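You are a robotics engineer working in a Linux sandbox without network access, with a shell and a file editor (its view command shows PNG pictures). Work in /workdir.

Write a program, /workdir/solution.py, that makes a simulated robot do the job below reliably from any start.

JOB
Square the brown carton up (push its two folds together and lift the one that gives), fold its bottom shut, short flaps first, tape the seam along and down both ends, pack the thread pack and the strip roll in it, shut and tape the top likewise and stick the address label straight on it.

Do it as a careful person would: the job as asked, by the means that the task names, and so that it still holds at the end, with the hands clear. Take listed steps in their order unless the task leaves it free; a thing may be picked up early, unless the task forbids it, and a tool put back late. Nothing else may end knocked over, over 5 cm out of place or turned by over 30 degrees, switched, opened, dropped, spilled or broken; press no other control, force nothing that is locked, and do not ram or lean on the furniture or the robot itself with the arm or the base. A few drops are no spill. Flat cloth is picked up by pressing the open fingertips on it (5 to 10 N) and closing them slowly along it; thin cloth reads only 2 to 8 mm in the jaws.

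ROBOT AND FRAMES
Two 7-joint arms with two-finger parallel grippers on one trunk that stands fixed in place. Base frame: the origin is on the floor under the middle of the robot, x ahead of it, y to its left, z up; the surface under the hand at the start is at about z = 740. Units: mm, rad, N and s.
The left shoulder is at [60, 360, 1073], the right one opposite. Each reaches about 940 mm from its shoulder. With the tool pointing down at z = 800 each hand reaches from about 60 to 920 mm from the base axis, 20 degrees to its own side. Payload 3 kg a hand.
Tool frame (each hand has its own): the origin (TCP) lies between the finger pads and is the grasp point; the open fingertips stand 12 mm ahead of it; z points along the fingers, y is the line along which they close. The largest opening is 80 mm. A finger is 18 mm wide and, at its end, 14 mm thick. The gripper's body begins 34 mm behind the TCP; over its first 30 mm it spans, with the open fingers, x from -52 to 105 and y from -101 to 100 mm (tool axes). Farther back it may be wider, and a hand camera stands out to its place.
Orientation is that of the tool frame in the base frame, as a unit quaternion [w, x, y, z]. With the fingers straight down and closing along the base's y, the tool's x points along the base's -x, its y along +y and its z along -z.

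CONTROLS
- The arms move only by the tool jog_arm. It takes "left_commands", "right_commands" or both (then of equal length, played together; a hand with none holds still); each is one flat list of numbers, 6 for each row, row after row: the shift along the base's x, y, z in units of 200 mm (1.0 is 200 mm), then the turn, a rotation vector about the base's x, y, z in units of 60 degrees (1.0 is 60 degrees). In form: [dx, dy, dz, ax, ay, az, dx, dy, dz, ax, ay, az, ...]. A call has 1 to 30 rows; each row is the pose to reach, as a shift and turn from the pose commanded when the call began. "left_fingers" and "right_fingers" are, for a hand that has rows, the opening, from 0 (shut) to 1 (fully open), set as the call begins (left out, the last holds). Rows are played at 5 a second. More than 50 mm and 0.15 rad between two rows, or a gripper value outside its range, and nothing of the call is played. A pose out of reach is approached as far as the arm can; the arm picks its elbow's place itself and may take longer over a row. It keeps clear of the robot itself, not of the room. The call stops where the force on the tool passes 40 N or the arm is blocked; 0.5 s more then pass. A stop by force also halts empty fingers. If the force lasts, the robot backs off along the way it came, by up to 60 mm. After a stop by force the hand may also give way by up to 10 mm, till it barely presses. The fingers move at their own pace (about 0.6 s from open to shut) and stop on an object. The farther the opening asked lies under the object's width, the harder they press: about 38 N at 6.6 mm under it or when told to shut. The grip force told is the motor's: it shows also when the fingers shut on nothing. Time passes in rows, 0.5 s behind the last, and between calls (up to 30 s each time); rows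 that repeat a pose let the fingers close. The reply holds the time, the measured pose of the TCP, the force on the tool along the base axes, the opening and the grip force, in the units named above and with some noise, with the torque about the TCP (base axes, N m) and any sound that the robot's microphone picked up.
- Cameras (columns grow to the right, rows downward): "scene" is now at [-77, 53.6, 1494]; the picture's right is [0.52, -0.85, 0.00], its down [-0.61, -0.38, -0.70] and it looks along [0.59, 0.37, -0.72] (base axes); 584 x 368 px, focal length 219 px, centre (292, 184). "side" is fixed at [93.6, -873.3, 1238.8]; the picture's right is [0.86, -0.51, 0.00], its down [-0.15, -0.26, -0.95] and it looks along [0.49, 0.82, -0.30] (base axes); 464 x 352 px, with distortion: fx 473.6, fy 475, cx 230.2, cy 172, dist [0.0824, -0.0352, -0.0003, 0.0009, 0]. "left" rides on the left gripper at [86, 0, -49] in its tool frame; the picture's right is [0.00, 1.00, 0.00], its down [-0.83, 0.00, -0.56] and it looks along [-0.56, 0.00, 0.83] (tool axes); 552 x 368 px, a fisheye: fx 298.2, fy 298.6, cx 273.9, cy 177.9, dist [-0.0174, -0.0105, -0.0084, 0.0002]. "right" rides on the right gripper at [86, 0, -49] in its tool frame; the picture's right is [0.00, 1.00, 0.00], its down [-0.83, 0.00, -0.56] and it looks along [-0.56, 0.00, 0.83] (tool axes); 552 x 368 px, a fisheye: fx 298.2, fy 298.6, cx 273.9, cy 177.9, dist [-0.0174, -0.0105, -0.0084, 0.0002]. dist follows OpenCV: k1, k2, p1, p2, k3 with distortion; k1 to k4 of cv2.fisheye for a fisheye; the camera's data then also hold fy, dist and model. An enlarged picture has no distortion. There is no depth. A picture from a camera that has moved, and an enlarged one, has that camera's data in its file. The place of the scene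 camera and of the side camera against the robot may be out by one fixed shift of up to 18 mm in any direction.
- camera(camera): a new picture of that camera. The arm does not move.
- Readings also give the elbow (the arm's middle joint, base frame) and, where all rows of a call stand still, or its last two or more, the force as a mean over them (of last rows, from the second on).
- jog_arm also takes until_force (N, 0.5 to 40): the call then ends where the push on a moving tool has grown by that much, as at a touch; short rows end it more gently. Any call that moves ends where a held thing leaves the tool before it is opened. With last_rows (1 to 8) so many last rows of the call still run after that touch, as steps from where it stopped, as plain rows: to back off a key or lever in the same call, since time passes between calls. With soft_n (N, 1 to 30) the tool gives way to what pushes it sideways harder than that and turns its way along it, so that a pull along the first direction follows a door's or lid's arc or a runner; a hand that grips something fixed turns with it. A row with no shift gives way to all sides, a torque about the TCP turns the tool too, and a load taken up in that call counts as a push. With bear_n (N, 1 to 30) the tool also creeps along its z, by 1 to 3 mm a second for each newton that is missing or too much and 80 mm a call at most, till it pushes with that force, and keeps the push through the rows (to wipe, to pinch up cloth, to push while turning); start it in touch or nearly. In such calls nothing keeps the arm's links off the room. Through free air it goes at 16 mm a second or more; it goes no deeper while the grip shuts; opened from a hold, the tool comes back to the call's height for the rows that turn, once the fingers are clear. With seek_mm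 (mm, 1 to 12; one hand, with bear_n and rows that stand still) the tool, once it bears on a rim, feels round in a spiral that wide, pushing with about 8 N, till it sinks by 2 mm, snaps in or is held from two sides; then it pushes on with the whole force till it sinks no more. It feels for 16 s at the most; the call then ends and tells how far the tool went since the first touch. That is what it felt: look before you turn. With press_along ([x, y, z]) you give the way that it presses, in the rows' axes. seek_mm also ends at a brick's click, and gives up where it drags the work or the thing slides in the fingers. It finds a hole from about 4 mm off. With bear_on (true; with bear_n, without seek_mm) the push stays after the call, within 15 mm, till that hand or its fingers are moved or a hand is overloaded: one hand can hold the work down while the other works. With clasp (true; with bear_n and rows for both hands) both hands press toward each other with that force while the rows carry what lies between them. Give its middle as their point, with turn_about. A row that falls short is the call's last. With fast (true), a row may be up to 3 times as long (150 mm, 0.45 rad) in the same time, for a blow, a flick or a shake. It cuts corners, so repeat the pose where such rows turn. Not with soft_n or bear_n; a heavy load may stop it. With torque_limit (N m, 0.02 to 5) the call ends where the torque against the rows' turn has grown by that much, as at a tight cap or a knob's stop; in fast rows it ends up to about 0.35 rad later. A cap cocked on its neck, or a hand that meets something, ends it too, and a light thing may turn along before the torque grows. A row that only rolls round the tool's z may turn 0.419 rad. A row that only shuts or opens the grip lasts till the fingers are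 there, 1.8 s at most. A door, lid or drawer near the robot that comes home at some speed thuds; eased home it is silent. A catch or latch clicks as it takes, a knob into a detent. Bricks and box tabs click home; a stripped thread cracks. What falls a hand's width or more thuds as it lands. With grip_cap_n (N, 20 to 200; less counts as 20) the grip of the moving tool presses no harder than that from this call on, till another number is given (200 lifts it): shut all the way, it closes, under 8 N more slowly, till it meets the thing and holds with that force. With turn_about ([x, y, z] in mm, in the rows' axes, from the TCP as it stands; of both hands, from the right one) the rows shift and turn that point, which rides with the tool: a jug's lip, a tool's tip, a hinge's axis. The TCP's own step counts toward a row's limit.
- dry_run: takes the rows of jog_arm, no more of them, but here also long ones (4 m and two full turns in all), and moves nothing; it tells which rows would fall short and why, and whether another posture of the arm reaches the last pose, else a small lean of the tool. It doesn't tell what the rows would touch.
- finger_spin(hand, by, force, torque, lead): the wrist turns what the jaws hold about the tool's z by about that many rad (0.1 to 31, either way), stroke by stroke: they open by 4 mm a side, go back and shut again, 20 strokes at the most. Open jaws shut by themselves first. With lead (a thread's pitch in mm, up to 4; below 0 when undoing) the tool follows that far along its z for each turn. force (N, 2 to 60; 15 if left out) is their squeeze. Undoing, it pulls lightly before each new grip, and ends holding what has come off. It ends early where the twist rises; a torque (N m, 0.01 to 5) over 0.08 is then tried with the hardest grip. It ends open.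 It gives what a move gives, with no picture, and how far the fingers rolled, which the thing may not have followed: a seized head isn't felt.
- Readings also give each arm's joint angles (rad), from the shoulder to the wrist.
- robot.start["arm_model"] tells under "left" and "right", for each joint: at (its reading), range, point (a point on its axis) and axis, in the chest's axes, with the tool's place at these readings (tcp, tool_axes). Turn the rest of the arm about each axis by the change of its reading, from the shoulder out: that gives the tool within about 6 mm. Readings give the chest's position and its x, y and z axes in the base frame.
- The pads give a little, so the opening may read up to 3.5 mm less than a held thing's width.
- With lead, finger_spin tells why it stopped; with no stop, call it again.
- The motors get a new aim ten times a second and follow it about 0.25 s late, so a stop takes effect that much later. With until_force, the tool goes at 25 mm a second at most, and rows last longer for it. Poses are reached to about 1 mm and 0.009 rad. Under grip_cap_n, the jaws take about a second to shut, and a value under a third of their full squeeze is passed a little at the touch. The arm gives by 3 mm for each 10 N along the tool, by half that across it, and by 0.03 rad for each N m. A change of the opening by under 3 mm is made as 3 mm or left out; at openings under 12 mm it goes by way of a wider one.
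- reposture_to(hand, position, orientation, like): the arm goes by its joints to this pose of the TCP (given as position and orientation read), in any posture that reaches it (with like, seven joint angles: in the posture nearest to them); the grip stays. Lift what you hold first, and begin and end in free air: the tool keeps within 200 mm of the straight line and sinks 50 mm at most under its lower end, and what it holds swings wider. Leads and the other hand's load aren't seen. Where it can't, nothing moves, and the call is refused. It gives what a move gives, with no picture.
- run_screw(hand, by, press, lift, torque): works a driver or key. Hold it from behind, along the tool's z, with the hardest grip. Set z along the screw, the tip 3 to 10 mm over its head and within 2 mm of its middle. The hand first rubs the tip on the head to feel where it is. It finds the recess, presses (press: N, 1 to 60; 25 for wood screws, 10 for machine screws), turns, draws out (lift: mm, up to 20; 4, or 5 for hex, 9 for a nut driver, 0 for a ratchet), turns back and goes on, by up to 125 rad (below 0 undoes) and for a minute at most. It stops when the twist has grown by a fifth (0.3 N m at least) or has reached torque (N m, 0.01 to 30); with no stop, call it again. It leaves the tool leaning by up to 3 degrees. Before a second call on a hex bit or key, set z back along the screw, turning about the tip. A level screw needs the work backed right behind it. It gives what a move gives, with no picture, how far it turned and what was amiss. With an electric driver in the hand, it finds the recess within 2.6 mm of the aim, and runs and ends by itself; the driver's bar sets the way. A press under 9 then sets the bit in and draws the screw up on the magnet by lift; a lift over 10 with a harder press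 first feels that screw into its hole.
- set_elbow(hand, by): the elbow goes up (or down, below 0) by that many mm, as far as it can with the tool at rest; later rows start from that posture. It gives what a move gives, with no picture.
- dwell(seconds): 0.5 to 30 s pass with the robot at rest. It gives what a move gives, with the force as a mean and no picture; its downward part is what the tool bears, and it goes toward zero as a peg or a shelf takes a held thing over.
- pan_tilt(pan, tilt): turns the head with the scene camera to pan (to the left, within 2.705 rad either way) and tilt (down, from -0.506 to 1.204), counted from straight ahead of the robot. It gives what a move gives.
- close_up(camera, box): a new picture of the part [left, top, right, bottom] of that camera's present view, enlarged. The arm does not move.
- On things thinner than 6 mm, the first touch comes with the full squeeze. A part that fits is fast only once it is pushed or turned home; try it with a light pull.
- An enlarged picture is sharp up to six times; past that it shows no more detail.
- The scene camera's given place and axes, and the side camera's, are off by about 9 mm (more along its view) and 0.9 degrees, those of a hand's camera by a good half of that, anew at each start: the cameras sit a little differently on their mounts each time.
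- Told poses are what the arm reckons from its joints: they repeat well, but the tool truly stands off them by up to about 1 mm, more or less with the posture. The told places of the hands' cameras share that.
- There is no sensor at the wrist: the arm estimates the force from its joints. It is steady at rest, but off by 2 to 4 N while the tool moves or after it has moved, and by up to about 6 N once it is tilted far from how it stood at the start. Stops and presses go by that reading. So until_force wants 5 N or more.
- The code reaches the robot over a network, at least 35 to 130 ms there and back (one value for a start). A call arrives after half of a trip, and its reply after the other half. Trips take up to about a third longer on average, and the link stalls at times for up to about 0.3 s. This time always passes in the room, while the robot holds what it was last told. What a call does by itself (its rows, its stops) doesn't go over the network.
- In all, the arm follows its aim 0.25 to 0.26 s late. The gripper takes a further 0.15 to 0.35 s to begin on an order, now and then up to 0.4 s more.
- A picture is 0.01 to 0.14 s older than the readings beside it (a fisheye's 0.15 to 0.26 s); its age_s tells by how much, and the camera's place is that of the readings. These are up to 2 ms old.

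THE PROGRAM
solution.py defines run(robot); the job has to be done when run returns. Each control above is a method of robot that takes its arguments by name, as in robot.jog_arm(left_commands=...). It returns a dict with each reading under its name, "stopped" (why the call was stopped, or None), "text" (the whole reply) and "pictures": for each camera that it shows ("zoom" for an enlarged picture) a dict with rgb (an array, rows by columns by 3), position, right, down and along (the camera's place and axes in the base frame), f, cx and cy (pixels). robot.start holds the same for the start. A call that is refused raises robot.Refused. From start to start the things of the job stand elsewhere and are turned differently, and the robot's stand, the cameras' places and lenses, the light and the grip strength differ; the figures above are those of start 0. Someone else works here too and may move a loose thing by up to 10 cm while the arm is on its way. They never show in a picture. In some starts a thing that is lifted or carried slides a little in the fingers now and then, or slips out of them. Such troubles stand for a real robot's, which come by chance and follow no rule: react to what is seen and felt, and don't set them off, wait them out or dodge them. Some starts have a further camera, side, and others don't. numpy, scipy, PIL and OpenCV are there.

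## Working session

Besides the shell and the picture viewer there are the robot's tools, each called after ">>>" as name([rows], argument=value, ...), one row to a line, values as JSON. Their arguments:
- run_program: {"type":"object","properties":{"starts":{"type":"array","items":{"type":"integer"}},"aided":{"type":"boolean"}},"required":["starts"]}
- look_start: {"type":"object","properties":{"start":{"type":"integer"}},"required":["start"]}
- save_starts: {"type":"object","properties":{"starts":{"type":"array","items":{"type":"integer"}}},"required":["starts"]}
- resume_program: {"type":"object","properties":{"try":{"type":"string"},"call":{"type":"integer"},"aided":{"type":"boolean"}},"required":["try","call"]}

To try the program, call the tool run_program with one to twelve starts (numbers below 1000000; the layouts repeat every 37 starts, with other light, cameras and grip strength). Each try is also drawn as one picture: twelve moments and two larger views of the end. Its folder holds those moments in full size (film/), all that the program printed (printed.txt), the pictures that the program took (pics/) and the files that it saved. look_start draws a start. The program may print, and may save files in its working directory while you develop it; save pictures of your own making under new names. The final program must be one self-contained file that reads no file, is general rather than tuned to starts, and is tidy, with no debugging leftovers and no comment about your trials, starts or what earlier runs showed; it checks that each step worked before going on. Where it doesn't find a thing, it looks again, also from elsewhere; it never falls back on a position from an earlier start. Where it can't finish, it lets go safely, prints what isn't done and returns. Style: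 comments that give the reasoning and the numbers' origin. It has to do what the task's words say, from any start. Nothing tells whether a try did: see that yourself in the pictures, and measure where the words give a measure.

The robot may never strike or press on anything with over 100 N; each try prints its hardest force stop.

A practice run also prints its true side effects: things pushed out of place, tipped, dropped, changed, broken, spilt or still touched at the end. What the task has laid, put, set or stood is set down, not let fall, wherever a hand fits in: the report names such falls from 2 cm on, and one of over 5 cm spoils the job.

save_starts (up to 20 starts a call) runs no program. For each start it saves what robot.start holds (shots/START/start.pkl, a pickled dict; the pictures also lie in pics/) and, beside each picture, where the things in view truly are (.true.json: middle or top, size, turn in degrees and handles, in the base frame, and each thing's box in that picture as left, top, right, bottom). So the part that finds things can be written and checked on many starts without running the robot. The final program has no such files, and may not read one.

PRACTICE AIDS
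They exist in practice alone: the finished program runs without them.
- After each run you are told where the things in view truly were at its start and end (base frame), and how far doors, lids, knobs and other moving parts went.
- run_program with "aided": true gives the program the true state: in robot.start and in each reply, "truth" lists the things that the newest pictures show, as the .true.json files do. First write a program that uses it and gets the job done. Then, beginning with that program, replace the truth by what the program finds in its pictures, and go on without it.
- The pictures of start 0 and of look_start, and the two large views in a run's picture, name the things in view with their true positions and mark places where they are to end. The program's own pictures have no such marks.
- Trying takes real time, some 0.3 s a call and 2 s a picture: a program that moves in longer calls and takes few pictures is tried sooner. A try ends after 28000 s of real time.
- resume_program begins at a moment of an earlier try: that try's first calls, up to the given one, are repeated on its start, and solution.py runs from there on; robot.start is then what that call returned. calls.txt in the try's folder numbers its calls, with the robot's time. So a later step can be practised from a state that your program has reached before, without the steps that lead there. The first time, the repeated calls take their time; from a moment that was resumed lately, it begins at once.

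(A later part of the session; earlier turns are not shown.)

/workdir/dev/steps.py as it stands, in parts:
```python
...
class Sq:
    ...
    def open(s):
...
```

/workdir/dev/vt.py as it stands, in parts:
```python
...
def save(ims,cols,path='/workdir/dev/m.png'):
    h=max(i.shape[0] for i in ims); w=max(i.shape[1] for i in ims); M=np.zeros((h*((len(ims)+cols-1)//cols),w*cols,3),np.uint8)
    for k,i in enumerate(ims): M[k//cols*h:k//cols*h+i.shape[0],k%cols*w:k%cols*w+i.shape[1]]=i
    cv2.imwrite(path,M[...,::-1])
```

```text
truly, at the start (base frame, mm): brown carton middle [530.0, -17.0, 742.0], turned -154.0 degrees; thread pack middle [551.0, 348.0, 765.0], turned 120.0 degrees; brown carton inside top [513.0, 19.0, 813.0], turned -154.0 degrees; strip roll middle [486.0, 175.0, 765.0], turned 92.0 degrees; address label middle [763.0, 254.0, 815.0], turned -58.0 degrees; brown carton back wall middle [405.0, -78.0, 751.0], turned to 178.0 degrees (shut 90.0, open 0.0); brown carton back top flap middle [440.0, -151.0, 751.0], turned to 0.0 degrees (shut 90.0, open 0.0); brown carton left wall middle [558.0, -4.0, 748.0], turned to 2.0 degrees (shut 90.0, open 0.0); brown carton front top flap middle [566.0, -90.0, 742.0], turned to 0.0 degrees (shut 90.0, open 0.0); brown carton left top flap middle [591.0, -73.0, 748.0], turned to 0.0 degrees (shut 90.0, open 0.0); brown carton right wall middle [377.0, -91.0, 744.0], turned to 2.0 degrees (shut 90.0, open 0.0); brown carton back bottom flap middle [369.0, -5.0, 751.0], turned to 0.0 degrees (shut 90.0, open 0.0); brown carton right top flap middle [411.0, -161.0, 744.0], turned to -0.0 degrees (shut 90.0, open 0.0); brown carton front bottom flap middle [495.0, 56.0, 742.0], turned to 0.0 degrees (shut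 90.0, open 0.0); brown carton left bottom flap middle [524.0, 66.0, 748.0], turned to 0.0 degrees (shut 90.0, open 0.0); brown carton right bottom flap middle [344.0, -21.0, 744.0], turned to -0.0 degrees (shut 90.0, open 0.0)
truly, at the end (base frame, mm): brown carton middle [454.0, 134.0, 787.0], turned 0.0 degrees; thread pack middle [495.0, 71.0, 772.0], turned 179.0 degrees; brown carton inside top [454.0, 62.0, 748.0], turned 0.0 degrees; strip roll middle [412.0, 50.0, 772.0], turned -76.0 degrees; address label middle [438.0, 91.0, 835.0], turned -90.0 degrees; brown carton front top flap middle [454.0, 98.0, 833.0], turned to 90.3 degrees (shut 90.0, open 0.0); red tape gun middle [593.0, -354.0, 769.0], turned 0.0 degrees; brown carton left top flap middle [388.0, 61.0, 829.0], turned to 89.9 degrees (shut 90.0, open 0.0); brown carton right top flap middle [520.0, 62.0, 829.0], turned to 89.9 degrees (shut 90.0, open 0.0); brown carton back top flap middle [454.0, 26.0, 833.0], turned to 90.2 degrees (shut 90.0, open 0.0); brown carton left wall middle [352.0, 61.0, 787.0], turned to 90.2 degrees (shut 90.0, open 0.0); brown carton right wall middle [556.0, 62.0, 787.0], turned to 90.2 degrees (shut 90.0, open 0.0); orange border strip middle [562.0, -610.0, 751.0], turned -91.0 degrees; brown carton left bottom flap middle [388.0, 61.0, 745.0], turned to 89.7 degrees (shut 90.0, open 0.0)
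truly, parts that move: brown carton back wall turns from 90 (shut) to 0 (open) degrees: 178 at the start, 45.6 to 178 on the way, 89.8 at the end; brown carton back top flap turns from 90 (shut) to 0 (open) degrees: 0 at the start, -97.8 to 90.3 on the way, 90.2 at the end; brown carton left wall turns from 90 (shut) to 0 (open) degrees: 2 at the start, 2 to 134.4 on the way, 90.2 at the end; brown carton front top flap turns from 90 (shut) to 0 (open) degrees: 0 at the start, -98.6 to 90.3 on the way, 90.3 at the end; brown carton left top flap turns from 90 (shut) to 0 (open) degrees: 0 at the start, 0 to 111.1 on the way, 89.9 at the end; brown carton right wall turns from 90 (shut) to 0 (open) degrees: 2 at the start, 2 to 134.4 on the way, 90.2 at the end; brown carton back bottom flap turns from 90 (shut) to 0 (open) degrees: 0 at the start, -0.1 to 90.6 on the way, 90 at the end; brown carton right top flap turns from 90 (shut) to 0 (open) degrees: -0 at the start, -0.1 to 111.9 on the way, 89.9 at the end
The carton is packed, taped and labelled.

start 5021: the program ran to its end; ended at 1753 s after 934 calls; force stops 0; side effects: none; picture: runs/133_start5021/film.png
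truly, at the start (base frame, mm): thread pack middle [592.0, 269.0, 765.0], turned 63.0 degrees; brown carton inside top [530.0, 75.0, 813.0], turned -151.0 degrees; strip roll middle [412.0, 243.0, 765.0], turned -154.0 degrees; address label middle [726.0, 273.0, 815.0], turned -117.0 degrees; brown carton left top flap middle [613.0, -13.0, 748.0], turned to 0.0 degrees (shut 90.0, open 0.0); brown carton front top flap middle [588.0, -31.0, 742.0], turned to 0.0 degrees (shut 90.0, open 0.0); brown carton back wall middle [427.0, -27.0, 751.0], turned to 178.0 degrees (shut 90.0, open 0.0); brown carton left wall middle [576.0, 55.0, 748.0], turned to 2.0 degrees (shut 90.0, open 0.0); brown carton back top flap middle [466.0, -98.0, 751.0], turned to 0.0 degrees (shut 90.0, open 0.0); brown carton right top flap middle [438.0, -110.0, 744.0], turned to -0.0 degrees (shut 90.0, open 0.0); brown carton right wall middle [400.0, -42.0, 744.0], turned to 2.0 degrees (shut 90.0, open 0.0); brown carton left bottom flap middle [538.0, 123.0, 748.0], turned to 0.0 degrees (shut 90.0, open 0.0); brown carton front bottom flap middle [510.0, 111.0, 742.0], turned to 0.0 degrees (shut 90.0, open 0.0); brown carton back bottom flap middle [387.0, 44.0, 751.0], turned to 0.0 degrees (shut 90.0, open 0.0); brown carton right bottom flap middle [363.0, 26.0, 744.0], turned to -0.0 degrees (shut 90.0, open 0.0); carton leaflet middle [884.0, -55.0, 873.0], turned -90.0 degrees
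truly, at the end (base frame, mm): brown carton middle [446.0, 133.0, 787.0], turned 0.0 degrees; thread pack middle [487.0, 73.0, 772.0], turned 0.0 degrees; brown carton inside top [446.0, 61.0, 748.0], turned 0.0 degrees; strip roll middle [405.0, 51.0, 772.0], turned 13.0 degrees; address label middle [432.0, 93.0, 835.0], turned -90.0 degrees; brown carton front top flap middle [446.0, 97.0, 833.0], turned to 90.3 degrees (shut 90.0, open 0.0); brown carton left top flap middle [381.0, 62.0, 829.0], turned to 89.9 degrees (shut 90.0, open 0.0); brown carton right top flap middle [514.0, 61.0, 829.0], turned to 89.9 degrees (shut 90.0, open 0.0); brown carton back top flap middle [449.0, 25.0, 833.0], turned to 90.2 degrees (shut 90.0, open 0.0); brown carton left wall middle [346.0, 61.0, 787.0], turned to 88.8 degrees (shut 90.0, open 0.0); brown carton right wall middle [549.0, 61.0, 787.0], turned to 88.8 degrees (shut 90.0, open 0.0); orange border strip middle [562.0, -610.0, 751.0], turned -91.0 degrees; brown carton left bottom flap middle [381.0, 62.0, 745.0], turned to 89.7 degrees (shut 90.0, open 0.0)
truly, parts that move: brown carton left top flap turns from 90 (shut) to 0 (open) degrees: 0 at the start, 0 to 109.6 on the way, 89.9 at the end; brown carton front top flap turns from 90 (shut) to 0 (open) degrees: 0 at the start, -98.8 to 90.3 on the way, 90.3 at the end; brown carton back wall turns from 90 (shut) to 0 (open) degrees: 178 at the start, 45.3 to 178 on the way, 91.2 at the end; brown carton left wall turns from 90 (shut) to 0 (open) degrees: 2 at the start, 2 to 134.8 on the way, 88.8 at the end; brown carton back top flap turns from 90 (shut) to 0 (open) degrees: 0 at the start, -98.1 to 90.3 on the way, 90.2 at the end; brown carton right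 top flap turns from 90 (shut) to 0 (open) degrees: -0 at the start, -0.2 to 113.1 on the way, 89.9 at the end; brown carton right wall turns from 90 (shut) to 0 (open) degrees: 2 at the start, 2 to 134.8 on the way, 88.8 at the end; brown carton left bottom flap turns from 90 (shut) to 0 (open) degrees: 0 at the start, 0 to 166.3 on the way, 89.7 at the end
The carton is packed, taped and labelled.

start 5022: the program ran to its end; ended at 1228 s after 664 calls; force stops 0; side effects: none; picture: runs/133_start5022/film.png
truly, at the start (base frame, mm): brown carton middle [540.0, 24.0, 742.0], turned -66.0 degrees; thread pack middle [612.0, 226.0, 765.0], turned 165.0 degrees; brown carton inside top [504.0, 8.0, 813.0], turned -66.0 degrees; strip roll middle [421.0, 191.0, 765.0], turned 92.0 degrees; address label middle [734.0, 256.0, 815.0], turned -93.0 degrees; brown carton back bottom flap middle [522.0, -137.0, 751.0], turned to 0.0 degrees (shut 90.0, open 0.0); brown carton back wall middle [597.0, -104.0, 751.0], turned to 178.0 degrees (shut 90.0, open 0.0); brown carton right bottom flap middle [538.0, -163.0, 744.0], turned to -0.0 degrees (shut 90.0, open 0.0); brown carton right wall middle [609.0, -132.0, 744.0], turned to 2.0 degrees (shut 90.0, open 0.0); brown carton back top flap middle [671.0, -71.0, 751.0], turned to 0.0 degrees (shut 90.0, open 0.0); brown carton right top flap middle [680.0, -100.0, 744.0], turned to -0.0 degrees (shut 90.0, open 0.0); brown carton left wall middle [528.0, 52.0, 748.0], turned to 2.0 degrees (shut 90.0, open 0.0); brown carton left top flap middle [599.0, 83.0, 748.0], turned to 0.0 degrees (shut 90.0, open 0.0); brown carton left bottom flap middle [457.0, 21.0, 748.0], turned to 0.0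 degrees (shut 90.0, open 0.0); red tape gun middle [690.0, -371.0, 769.0], turned -2.0 degrees; brown carton front top flap middle [615.0, 57.0, 742.0], turned to 0.0 degrees (shut 90.0, open 0.0)
truly, at the end (base frame, mm): brown carton middle [458.0, 138.0, 787.0], turned -1.0 degrees; thread pack middle [501.0, 78.0, 772.0], turned 179.0 degrees; brown carton inside top [457.0, 67.0, 748.0], turned -1.0 degrees; strip roll middle [415.0, 56.0, 772.0], turned -67.0 degrees; address label middle [445.0, 96.0, 835.0], turned -90.0 degrees; brown carton front top flap middle [458.0, 103.0, 833.0], turned to 90.2 degrees (shut 90.0, open 0.0); brown carton left top flap middle [392.0, 68.0, 829.0], turned to 89.9 degrees (shut 90.0, open 0.0); brown carton right top flap middle [524.0, 65.0, 829.0], turned to 89.9 degrees (shut 90.0, open 0.0); brown carton left wall middle [356.0, 68.0, 787.0], turned to 88.9 degrees (shut 90.0, open 0.0); brown carton back top flap middle [459.0, 30.0, 833.0], turned to 90.2 degrees (shut 90.0, open 0.0); brown carton front bottom flap middle [458.0, 103.0, 742.0], turned to 90.0 degrees (shut 90.0, open 0.0); brown carton left bottom flap middle [392.0, 68.0, 745.0], turned to 89.7 degrees (shut 90.0, open 0.0); brown carton right wall middle [560.0, 65.0, 787.0], turned to 88.9 degrees (shut 90.0, open 0.0); red tape gun middle [694.0, -369.0, 769.0], turned -2.0 degrees; orange border strip middle [562.0, -610.0, 751.0], turned -91.0 degrees
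truly, parts that move: brown carton back bottom flap turns from 90 (shut) to 0 (open) degrees: 0 at the start, 0 to 90.6 on the way, 90 at the end; brown carton back wall turns from 90 (shut) to 0 (open) degrees: 178 at the start, 45.5 to 178 on the way, 91.1 at the end; brown carton right bottom flap turns from 90 (shut) to 0 (open) degrees: -0 at the start, -0 to 170.9 on the way, 89.7 at the end; brown carton right wall turns from 90 (shut) to 0 (open) degrees: 2 at the start, 2 to 134.5 on the way, 88.9 at the end; brown carton back top flap turns from 90 (shut) to 0 (open) degrees: 0 at the start, -98.6 to 90.3 on the way, 90.2 at the end; brown carton right top flap turns from 90 (shut) to 0 (open) degrees: -0 at the start, -0 to 105 on the way, 89.9 at the end; brown carton left wall turns from 90 (shut) to 0 (open) degrees: 2 at the start, 2 to 134.5 on the way, 88.9 at the end; brown carton left top flap turns from 90 (shut) to 0 (open) degrees: 0 at the start, 0 to 114.5 on the way, 89.9 at the end
The carton is packed, taped and labelled.
```

```bash
cd /workdir && for d in runs/133_*; do echo "== $d"; cat $d/printed.txt | head -12; done; echo; cat dev/mont.py | head -20; ls runs/133_start4999 runs/133_start4999/pics | head -30; ls runs/133_start4999/pics | wc -l
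```

```text
== runs/133_start4997
The carton is packed, taped and labelled.
== runs/133_start4999
Stopped: the tape doesn't hold the flaps. Not done: tape the bottom; turn the carton upright; spread the top's long flaps; pack the thread pack; pack the strip roll; fold the top shut; tape the top; stick the label on.
== runs/133_start5000
The carton is packed, taped and labelled.
== runs/133_start5003
The carton is packed, taped and labelled.
== runs/133_start5005
The carton is packed, taped and labelled.
== runs/133_start5008
The carton is packed, taped and labelled.
== runs/133_start5013
The carton is packed, taped and labelled.
== runs/133_start5016
The carton is packed, taped and labelled.
== runs/133_start5019
The carton is packed, taped and labelled.
== runs/133_start5020
The carton is packed, taped and labelled.
== runs/133_start5021
The carton is packed, taped and labelled.
== runs/133_start5022
The carton is packed, taped and labelled.

import sys,glob
from PIL import Image, ImageDraw
# usage: mont.py out cols scale files...
out,cols,sc=sys.argv[1],int(sys.argv[2]),float(sys.argv[3]); fs=sys.argv[4:]
ims=[Image.open(f).convert('RGB') for f in fs]
ims=[im.resize((int(im.width*sc),int(im.height*sc)),Image.LANCZOS) for im in ims]
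w=max(i.width for i in ims); h=max(i.height for i in ims)
M=Image.new('RGB',(w*cols,h*((len(ims)+cols-1)//cols)))
for i,im in enumerate(ims):
    ImageDraw.Draw(im).text((3,3),fs[i].split('/')[-1][:-4],fill=(255,255,0))
    M.paste(im,((i%cols)*w,(i//cols)*h))
M.save(out)
runs/133_start4999:
calls.txt
film
film.png
pics
printed.txt
solution.py

runs/133_start4999/pics:
000_left.json
000_left.png
000_right.json
000_right.png
000_scene.json
000_scene.png
000_side.json
000_side.png
006_scene.json
006_scene.png
008_left.json
008_left.png
010_right.json
010_right.png
015_left.json
015_left.png
020_left.json
020_left.png
023_left.json
023_left.png
027_left.json
374
```

View /workdir/runs/133_start4999/film.png

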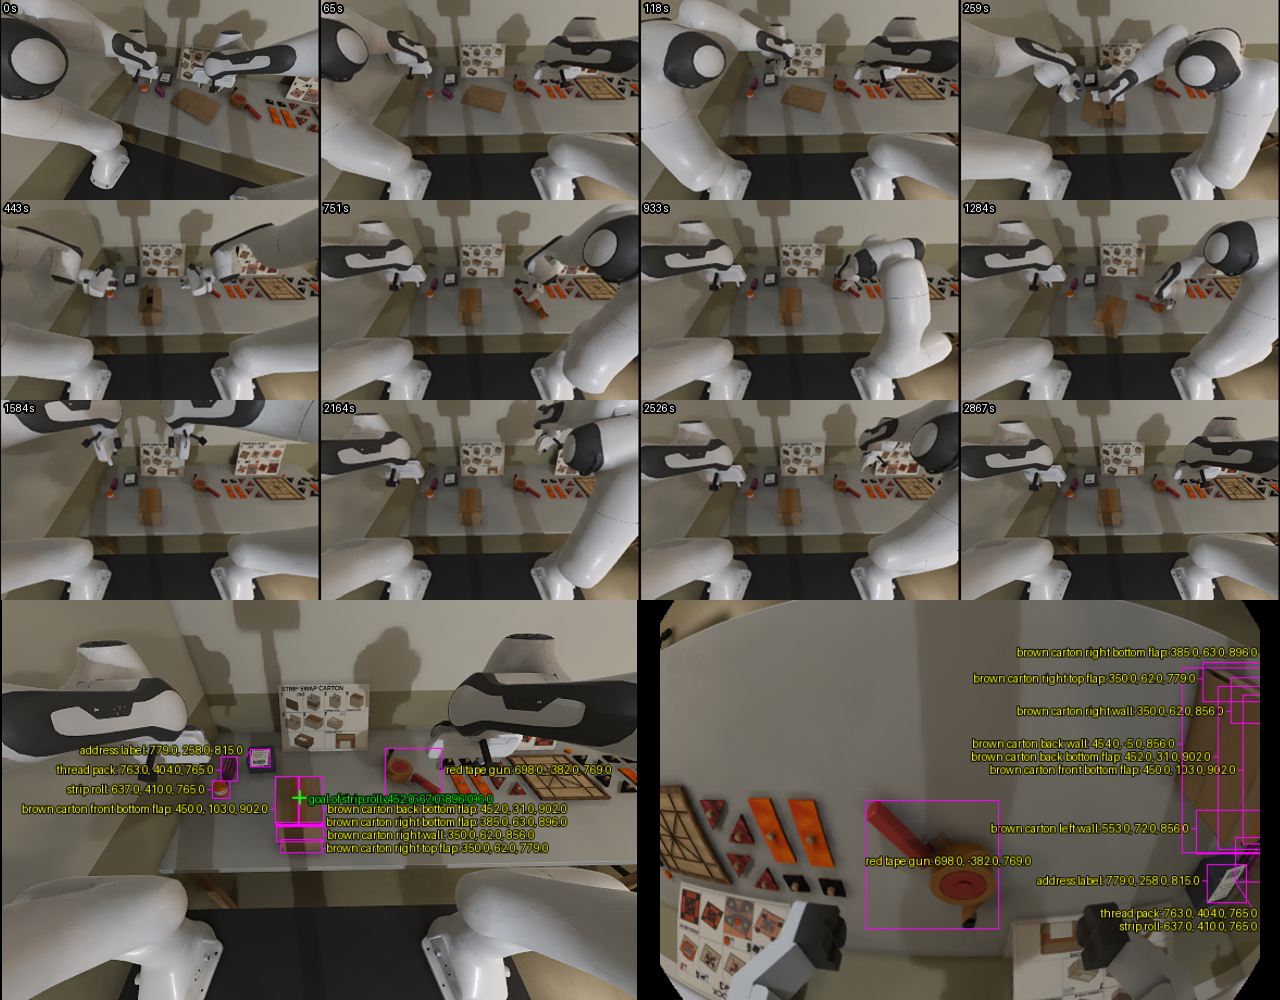

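```bash
cd /workdir && cmp solution.py runs/133_start5022/solution.py && echo same_file
python3 - <<'E'
import glob
from PIL import Image, ImageDraw
ds=sorted(glob.glob('runs/133_*'))
M=Image.new('RGB',(420*4,310*3))
for i,d in enumerate(ds):
    f=sorted(glob.glob(d+'/pics/*_left.png'),key=lambda s:int(s.split('/')[-1].split('_')[0]))[-1]
    im=Image.open(f).convert('RGB').crop((70,20,490,330))
    ImageDraw.Draw(im).text((3,3),d[-4:],fill=(255,255,0))
    M.paste(im,((i%4)*420,(i//4)*310))
M.save('/tmp/end133.png')
E
for d in runs/133_*; do echo "== $d"; grep -i -n "left the\|leaves\|slip\|thud\|stopped\|force pass" $d/calls.txt | cut -c1-170 | grep -v -i "touch" | head -8; done; sed -n 100,103p runs/133_start4999/calls.txt | cut -c1-260
```

```text
same_file
== runs/133_start4997
== runs/133_start4999
== runs/133_start5000
== runs/133_start5003
== runs/133_start5005
== runs/133_start5008
== runs/133_start5013
== runs/133_start5016
== runs/133_start5019
== runs/133_start5020
== runs/133_start5021
== runs/133_start5022
100 133.2 s set_elbow
101 134.3 s jog_arm
102 135.2 s set_elbow
103 136.5 s jog_arm
```

View /tmp/end133.png

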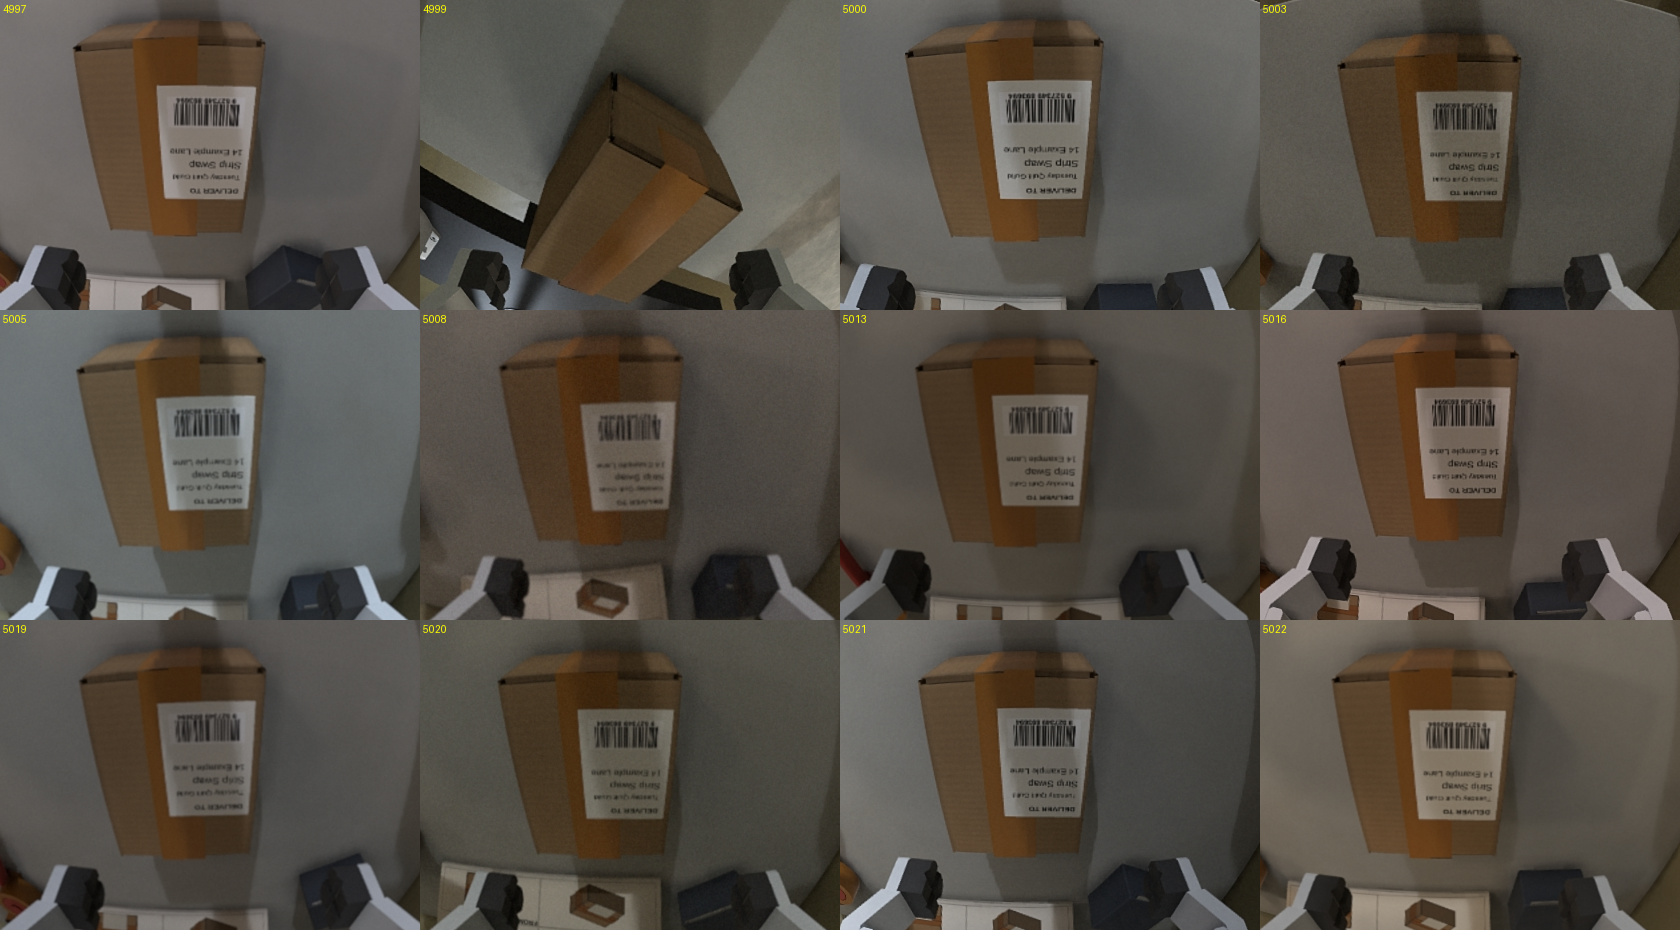

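View /workdir/runs/133_start5021/film.png

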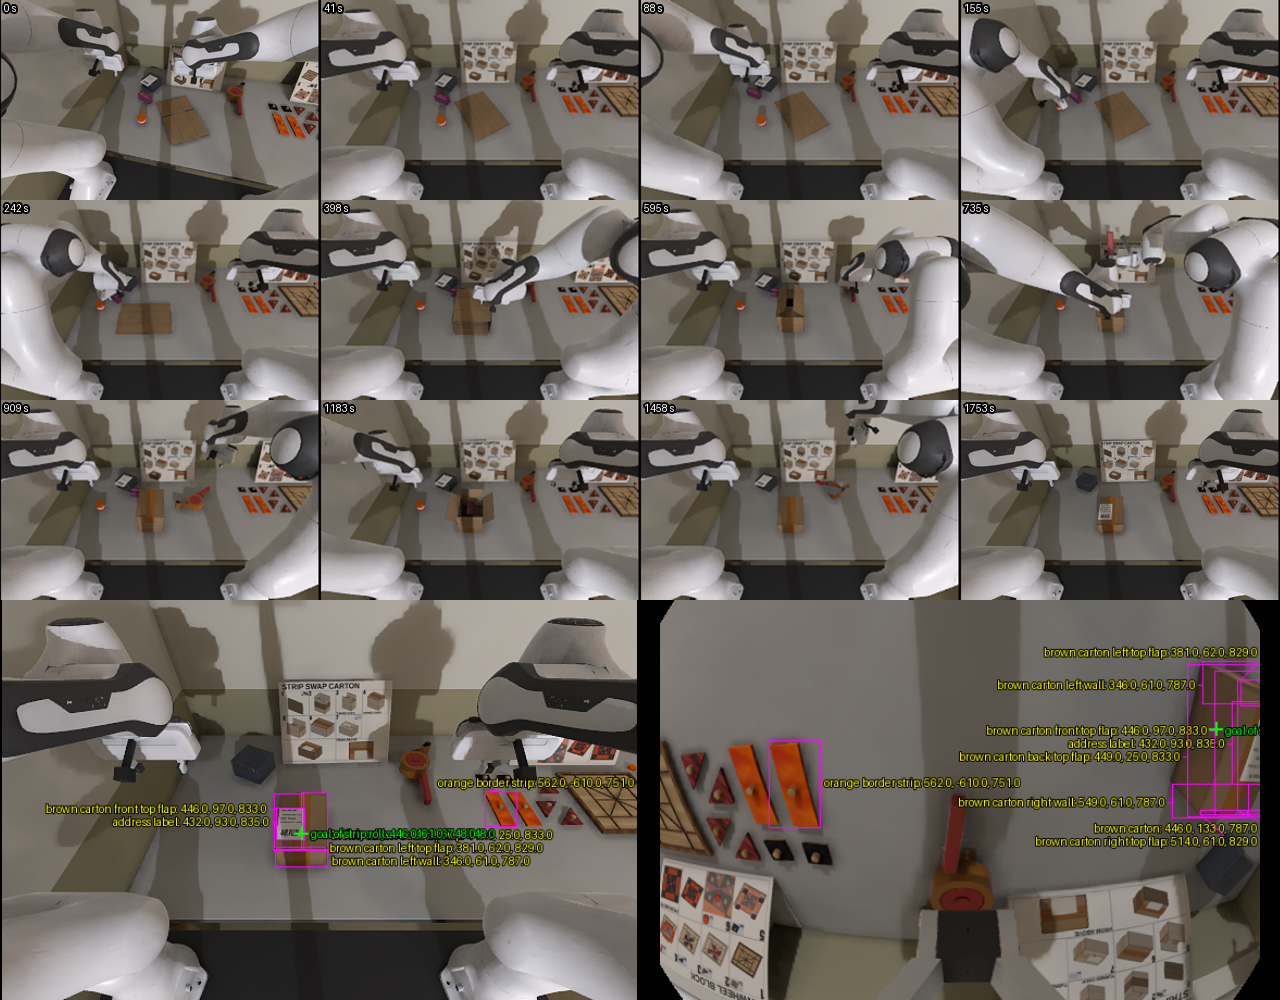

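View /workdir/runs/133_start5003/film.png

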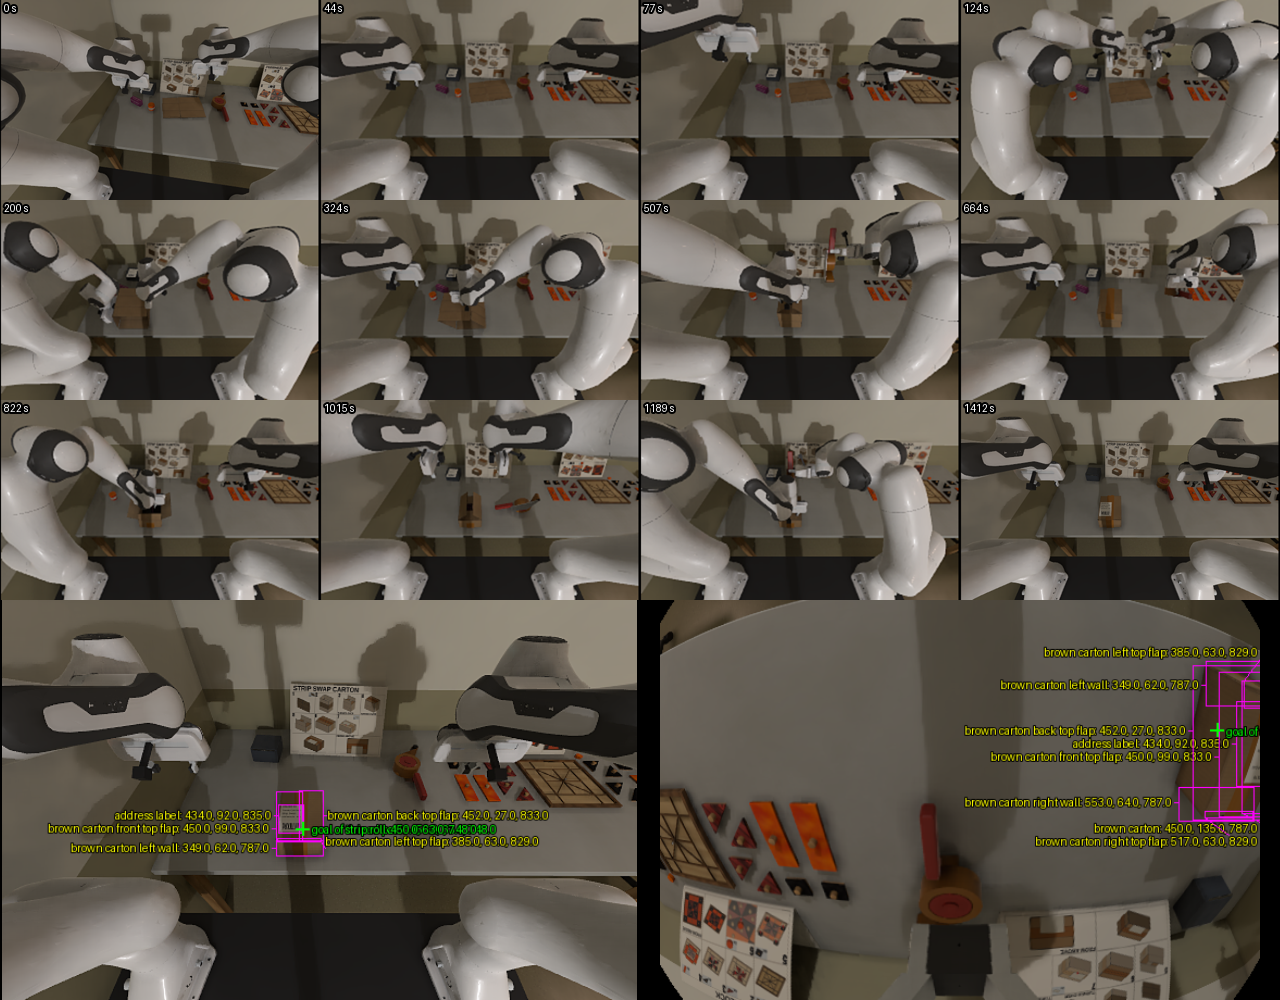

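View /workdir/runs/133_start5016/film.png

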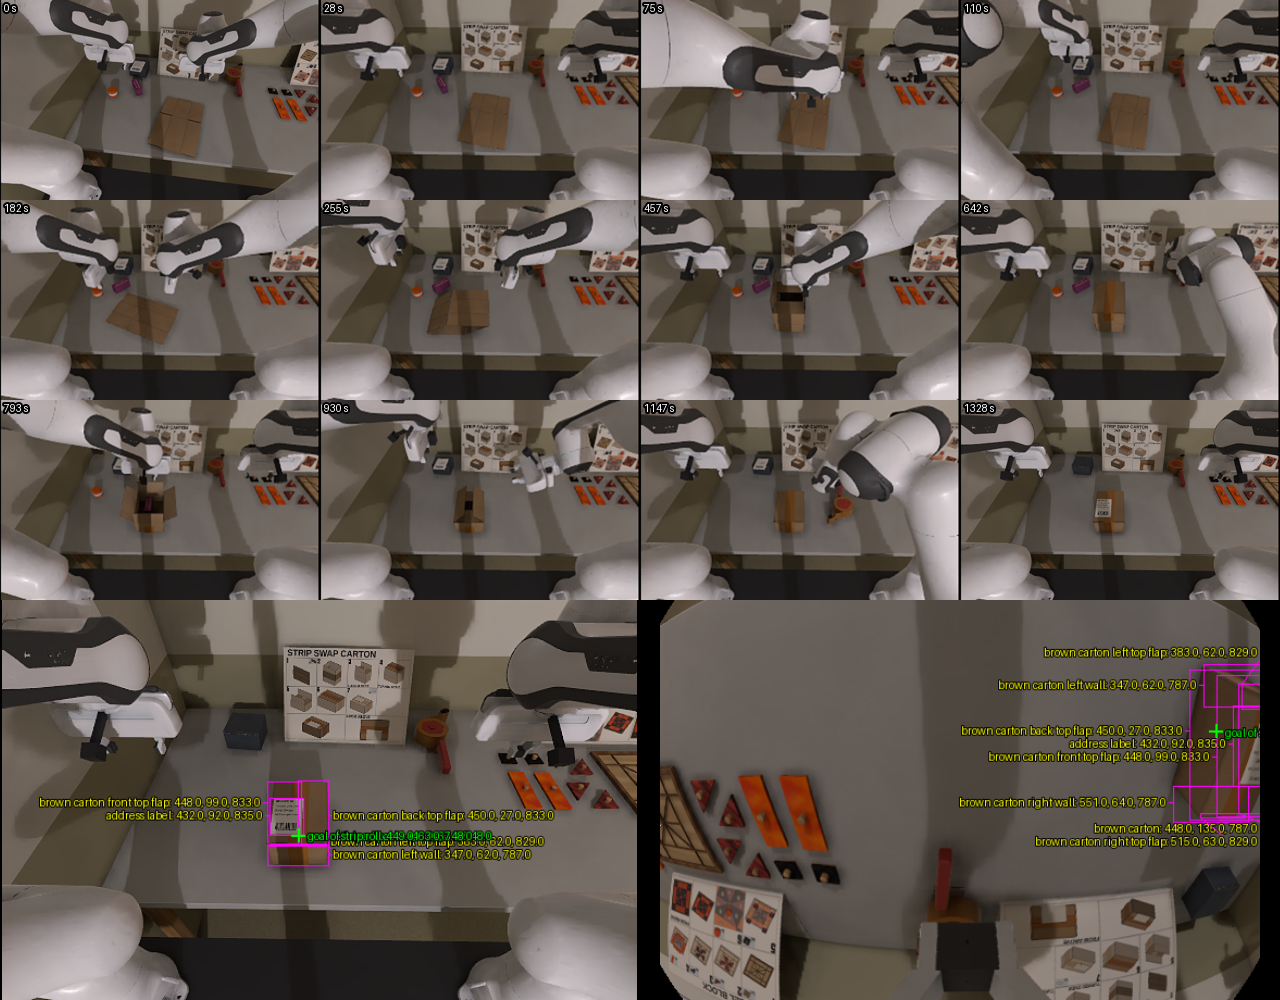

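```bash
cd /workdir && fs=$(ls runs/133_start4999/pics/*_scene.png | awk -F/ '{split($NF,a,"_"); print a[1]+0, $0}' | sort -n | awk '$1>280{print $2}' | head -30) && python3 dev/mont.py /tmp/s4999.png 6 0.5 $fs
```

```text
Traceback (most recent call last):
  File "/workdir/dev/mont.py", line 7, in <module>
    w=max(i.width for i in ims); h=max(i.height for i in ims)
ValueError: max() iterable argument is empty
```

View /tmp/s4999.png

```text
The path /tmp/s4999.png does not exist. Please provide a valid path.
```

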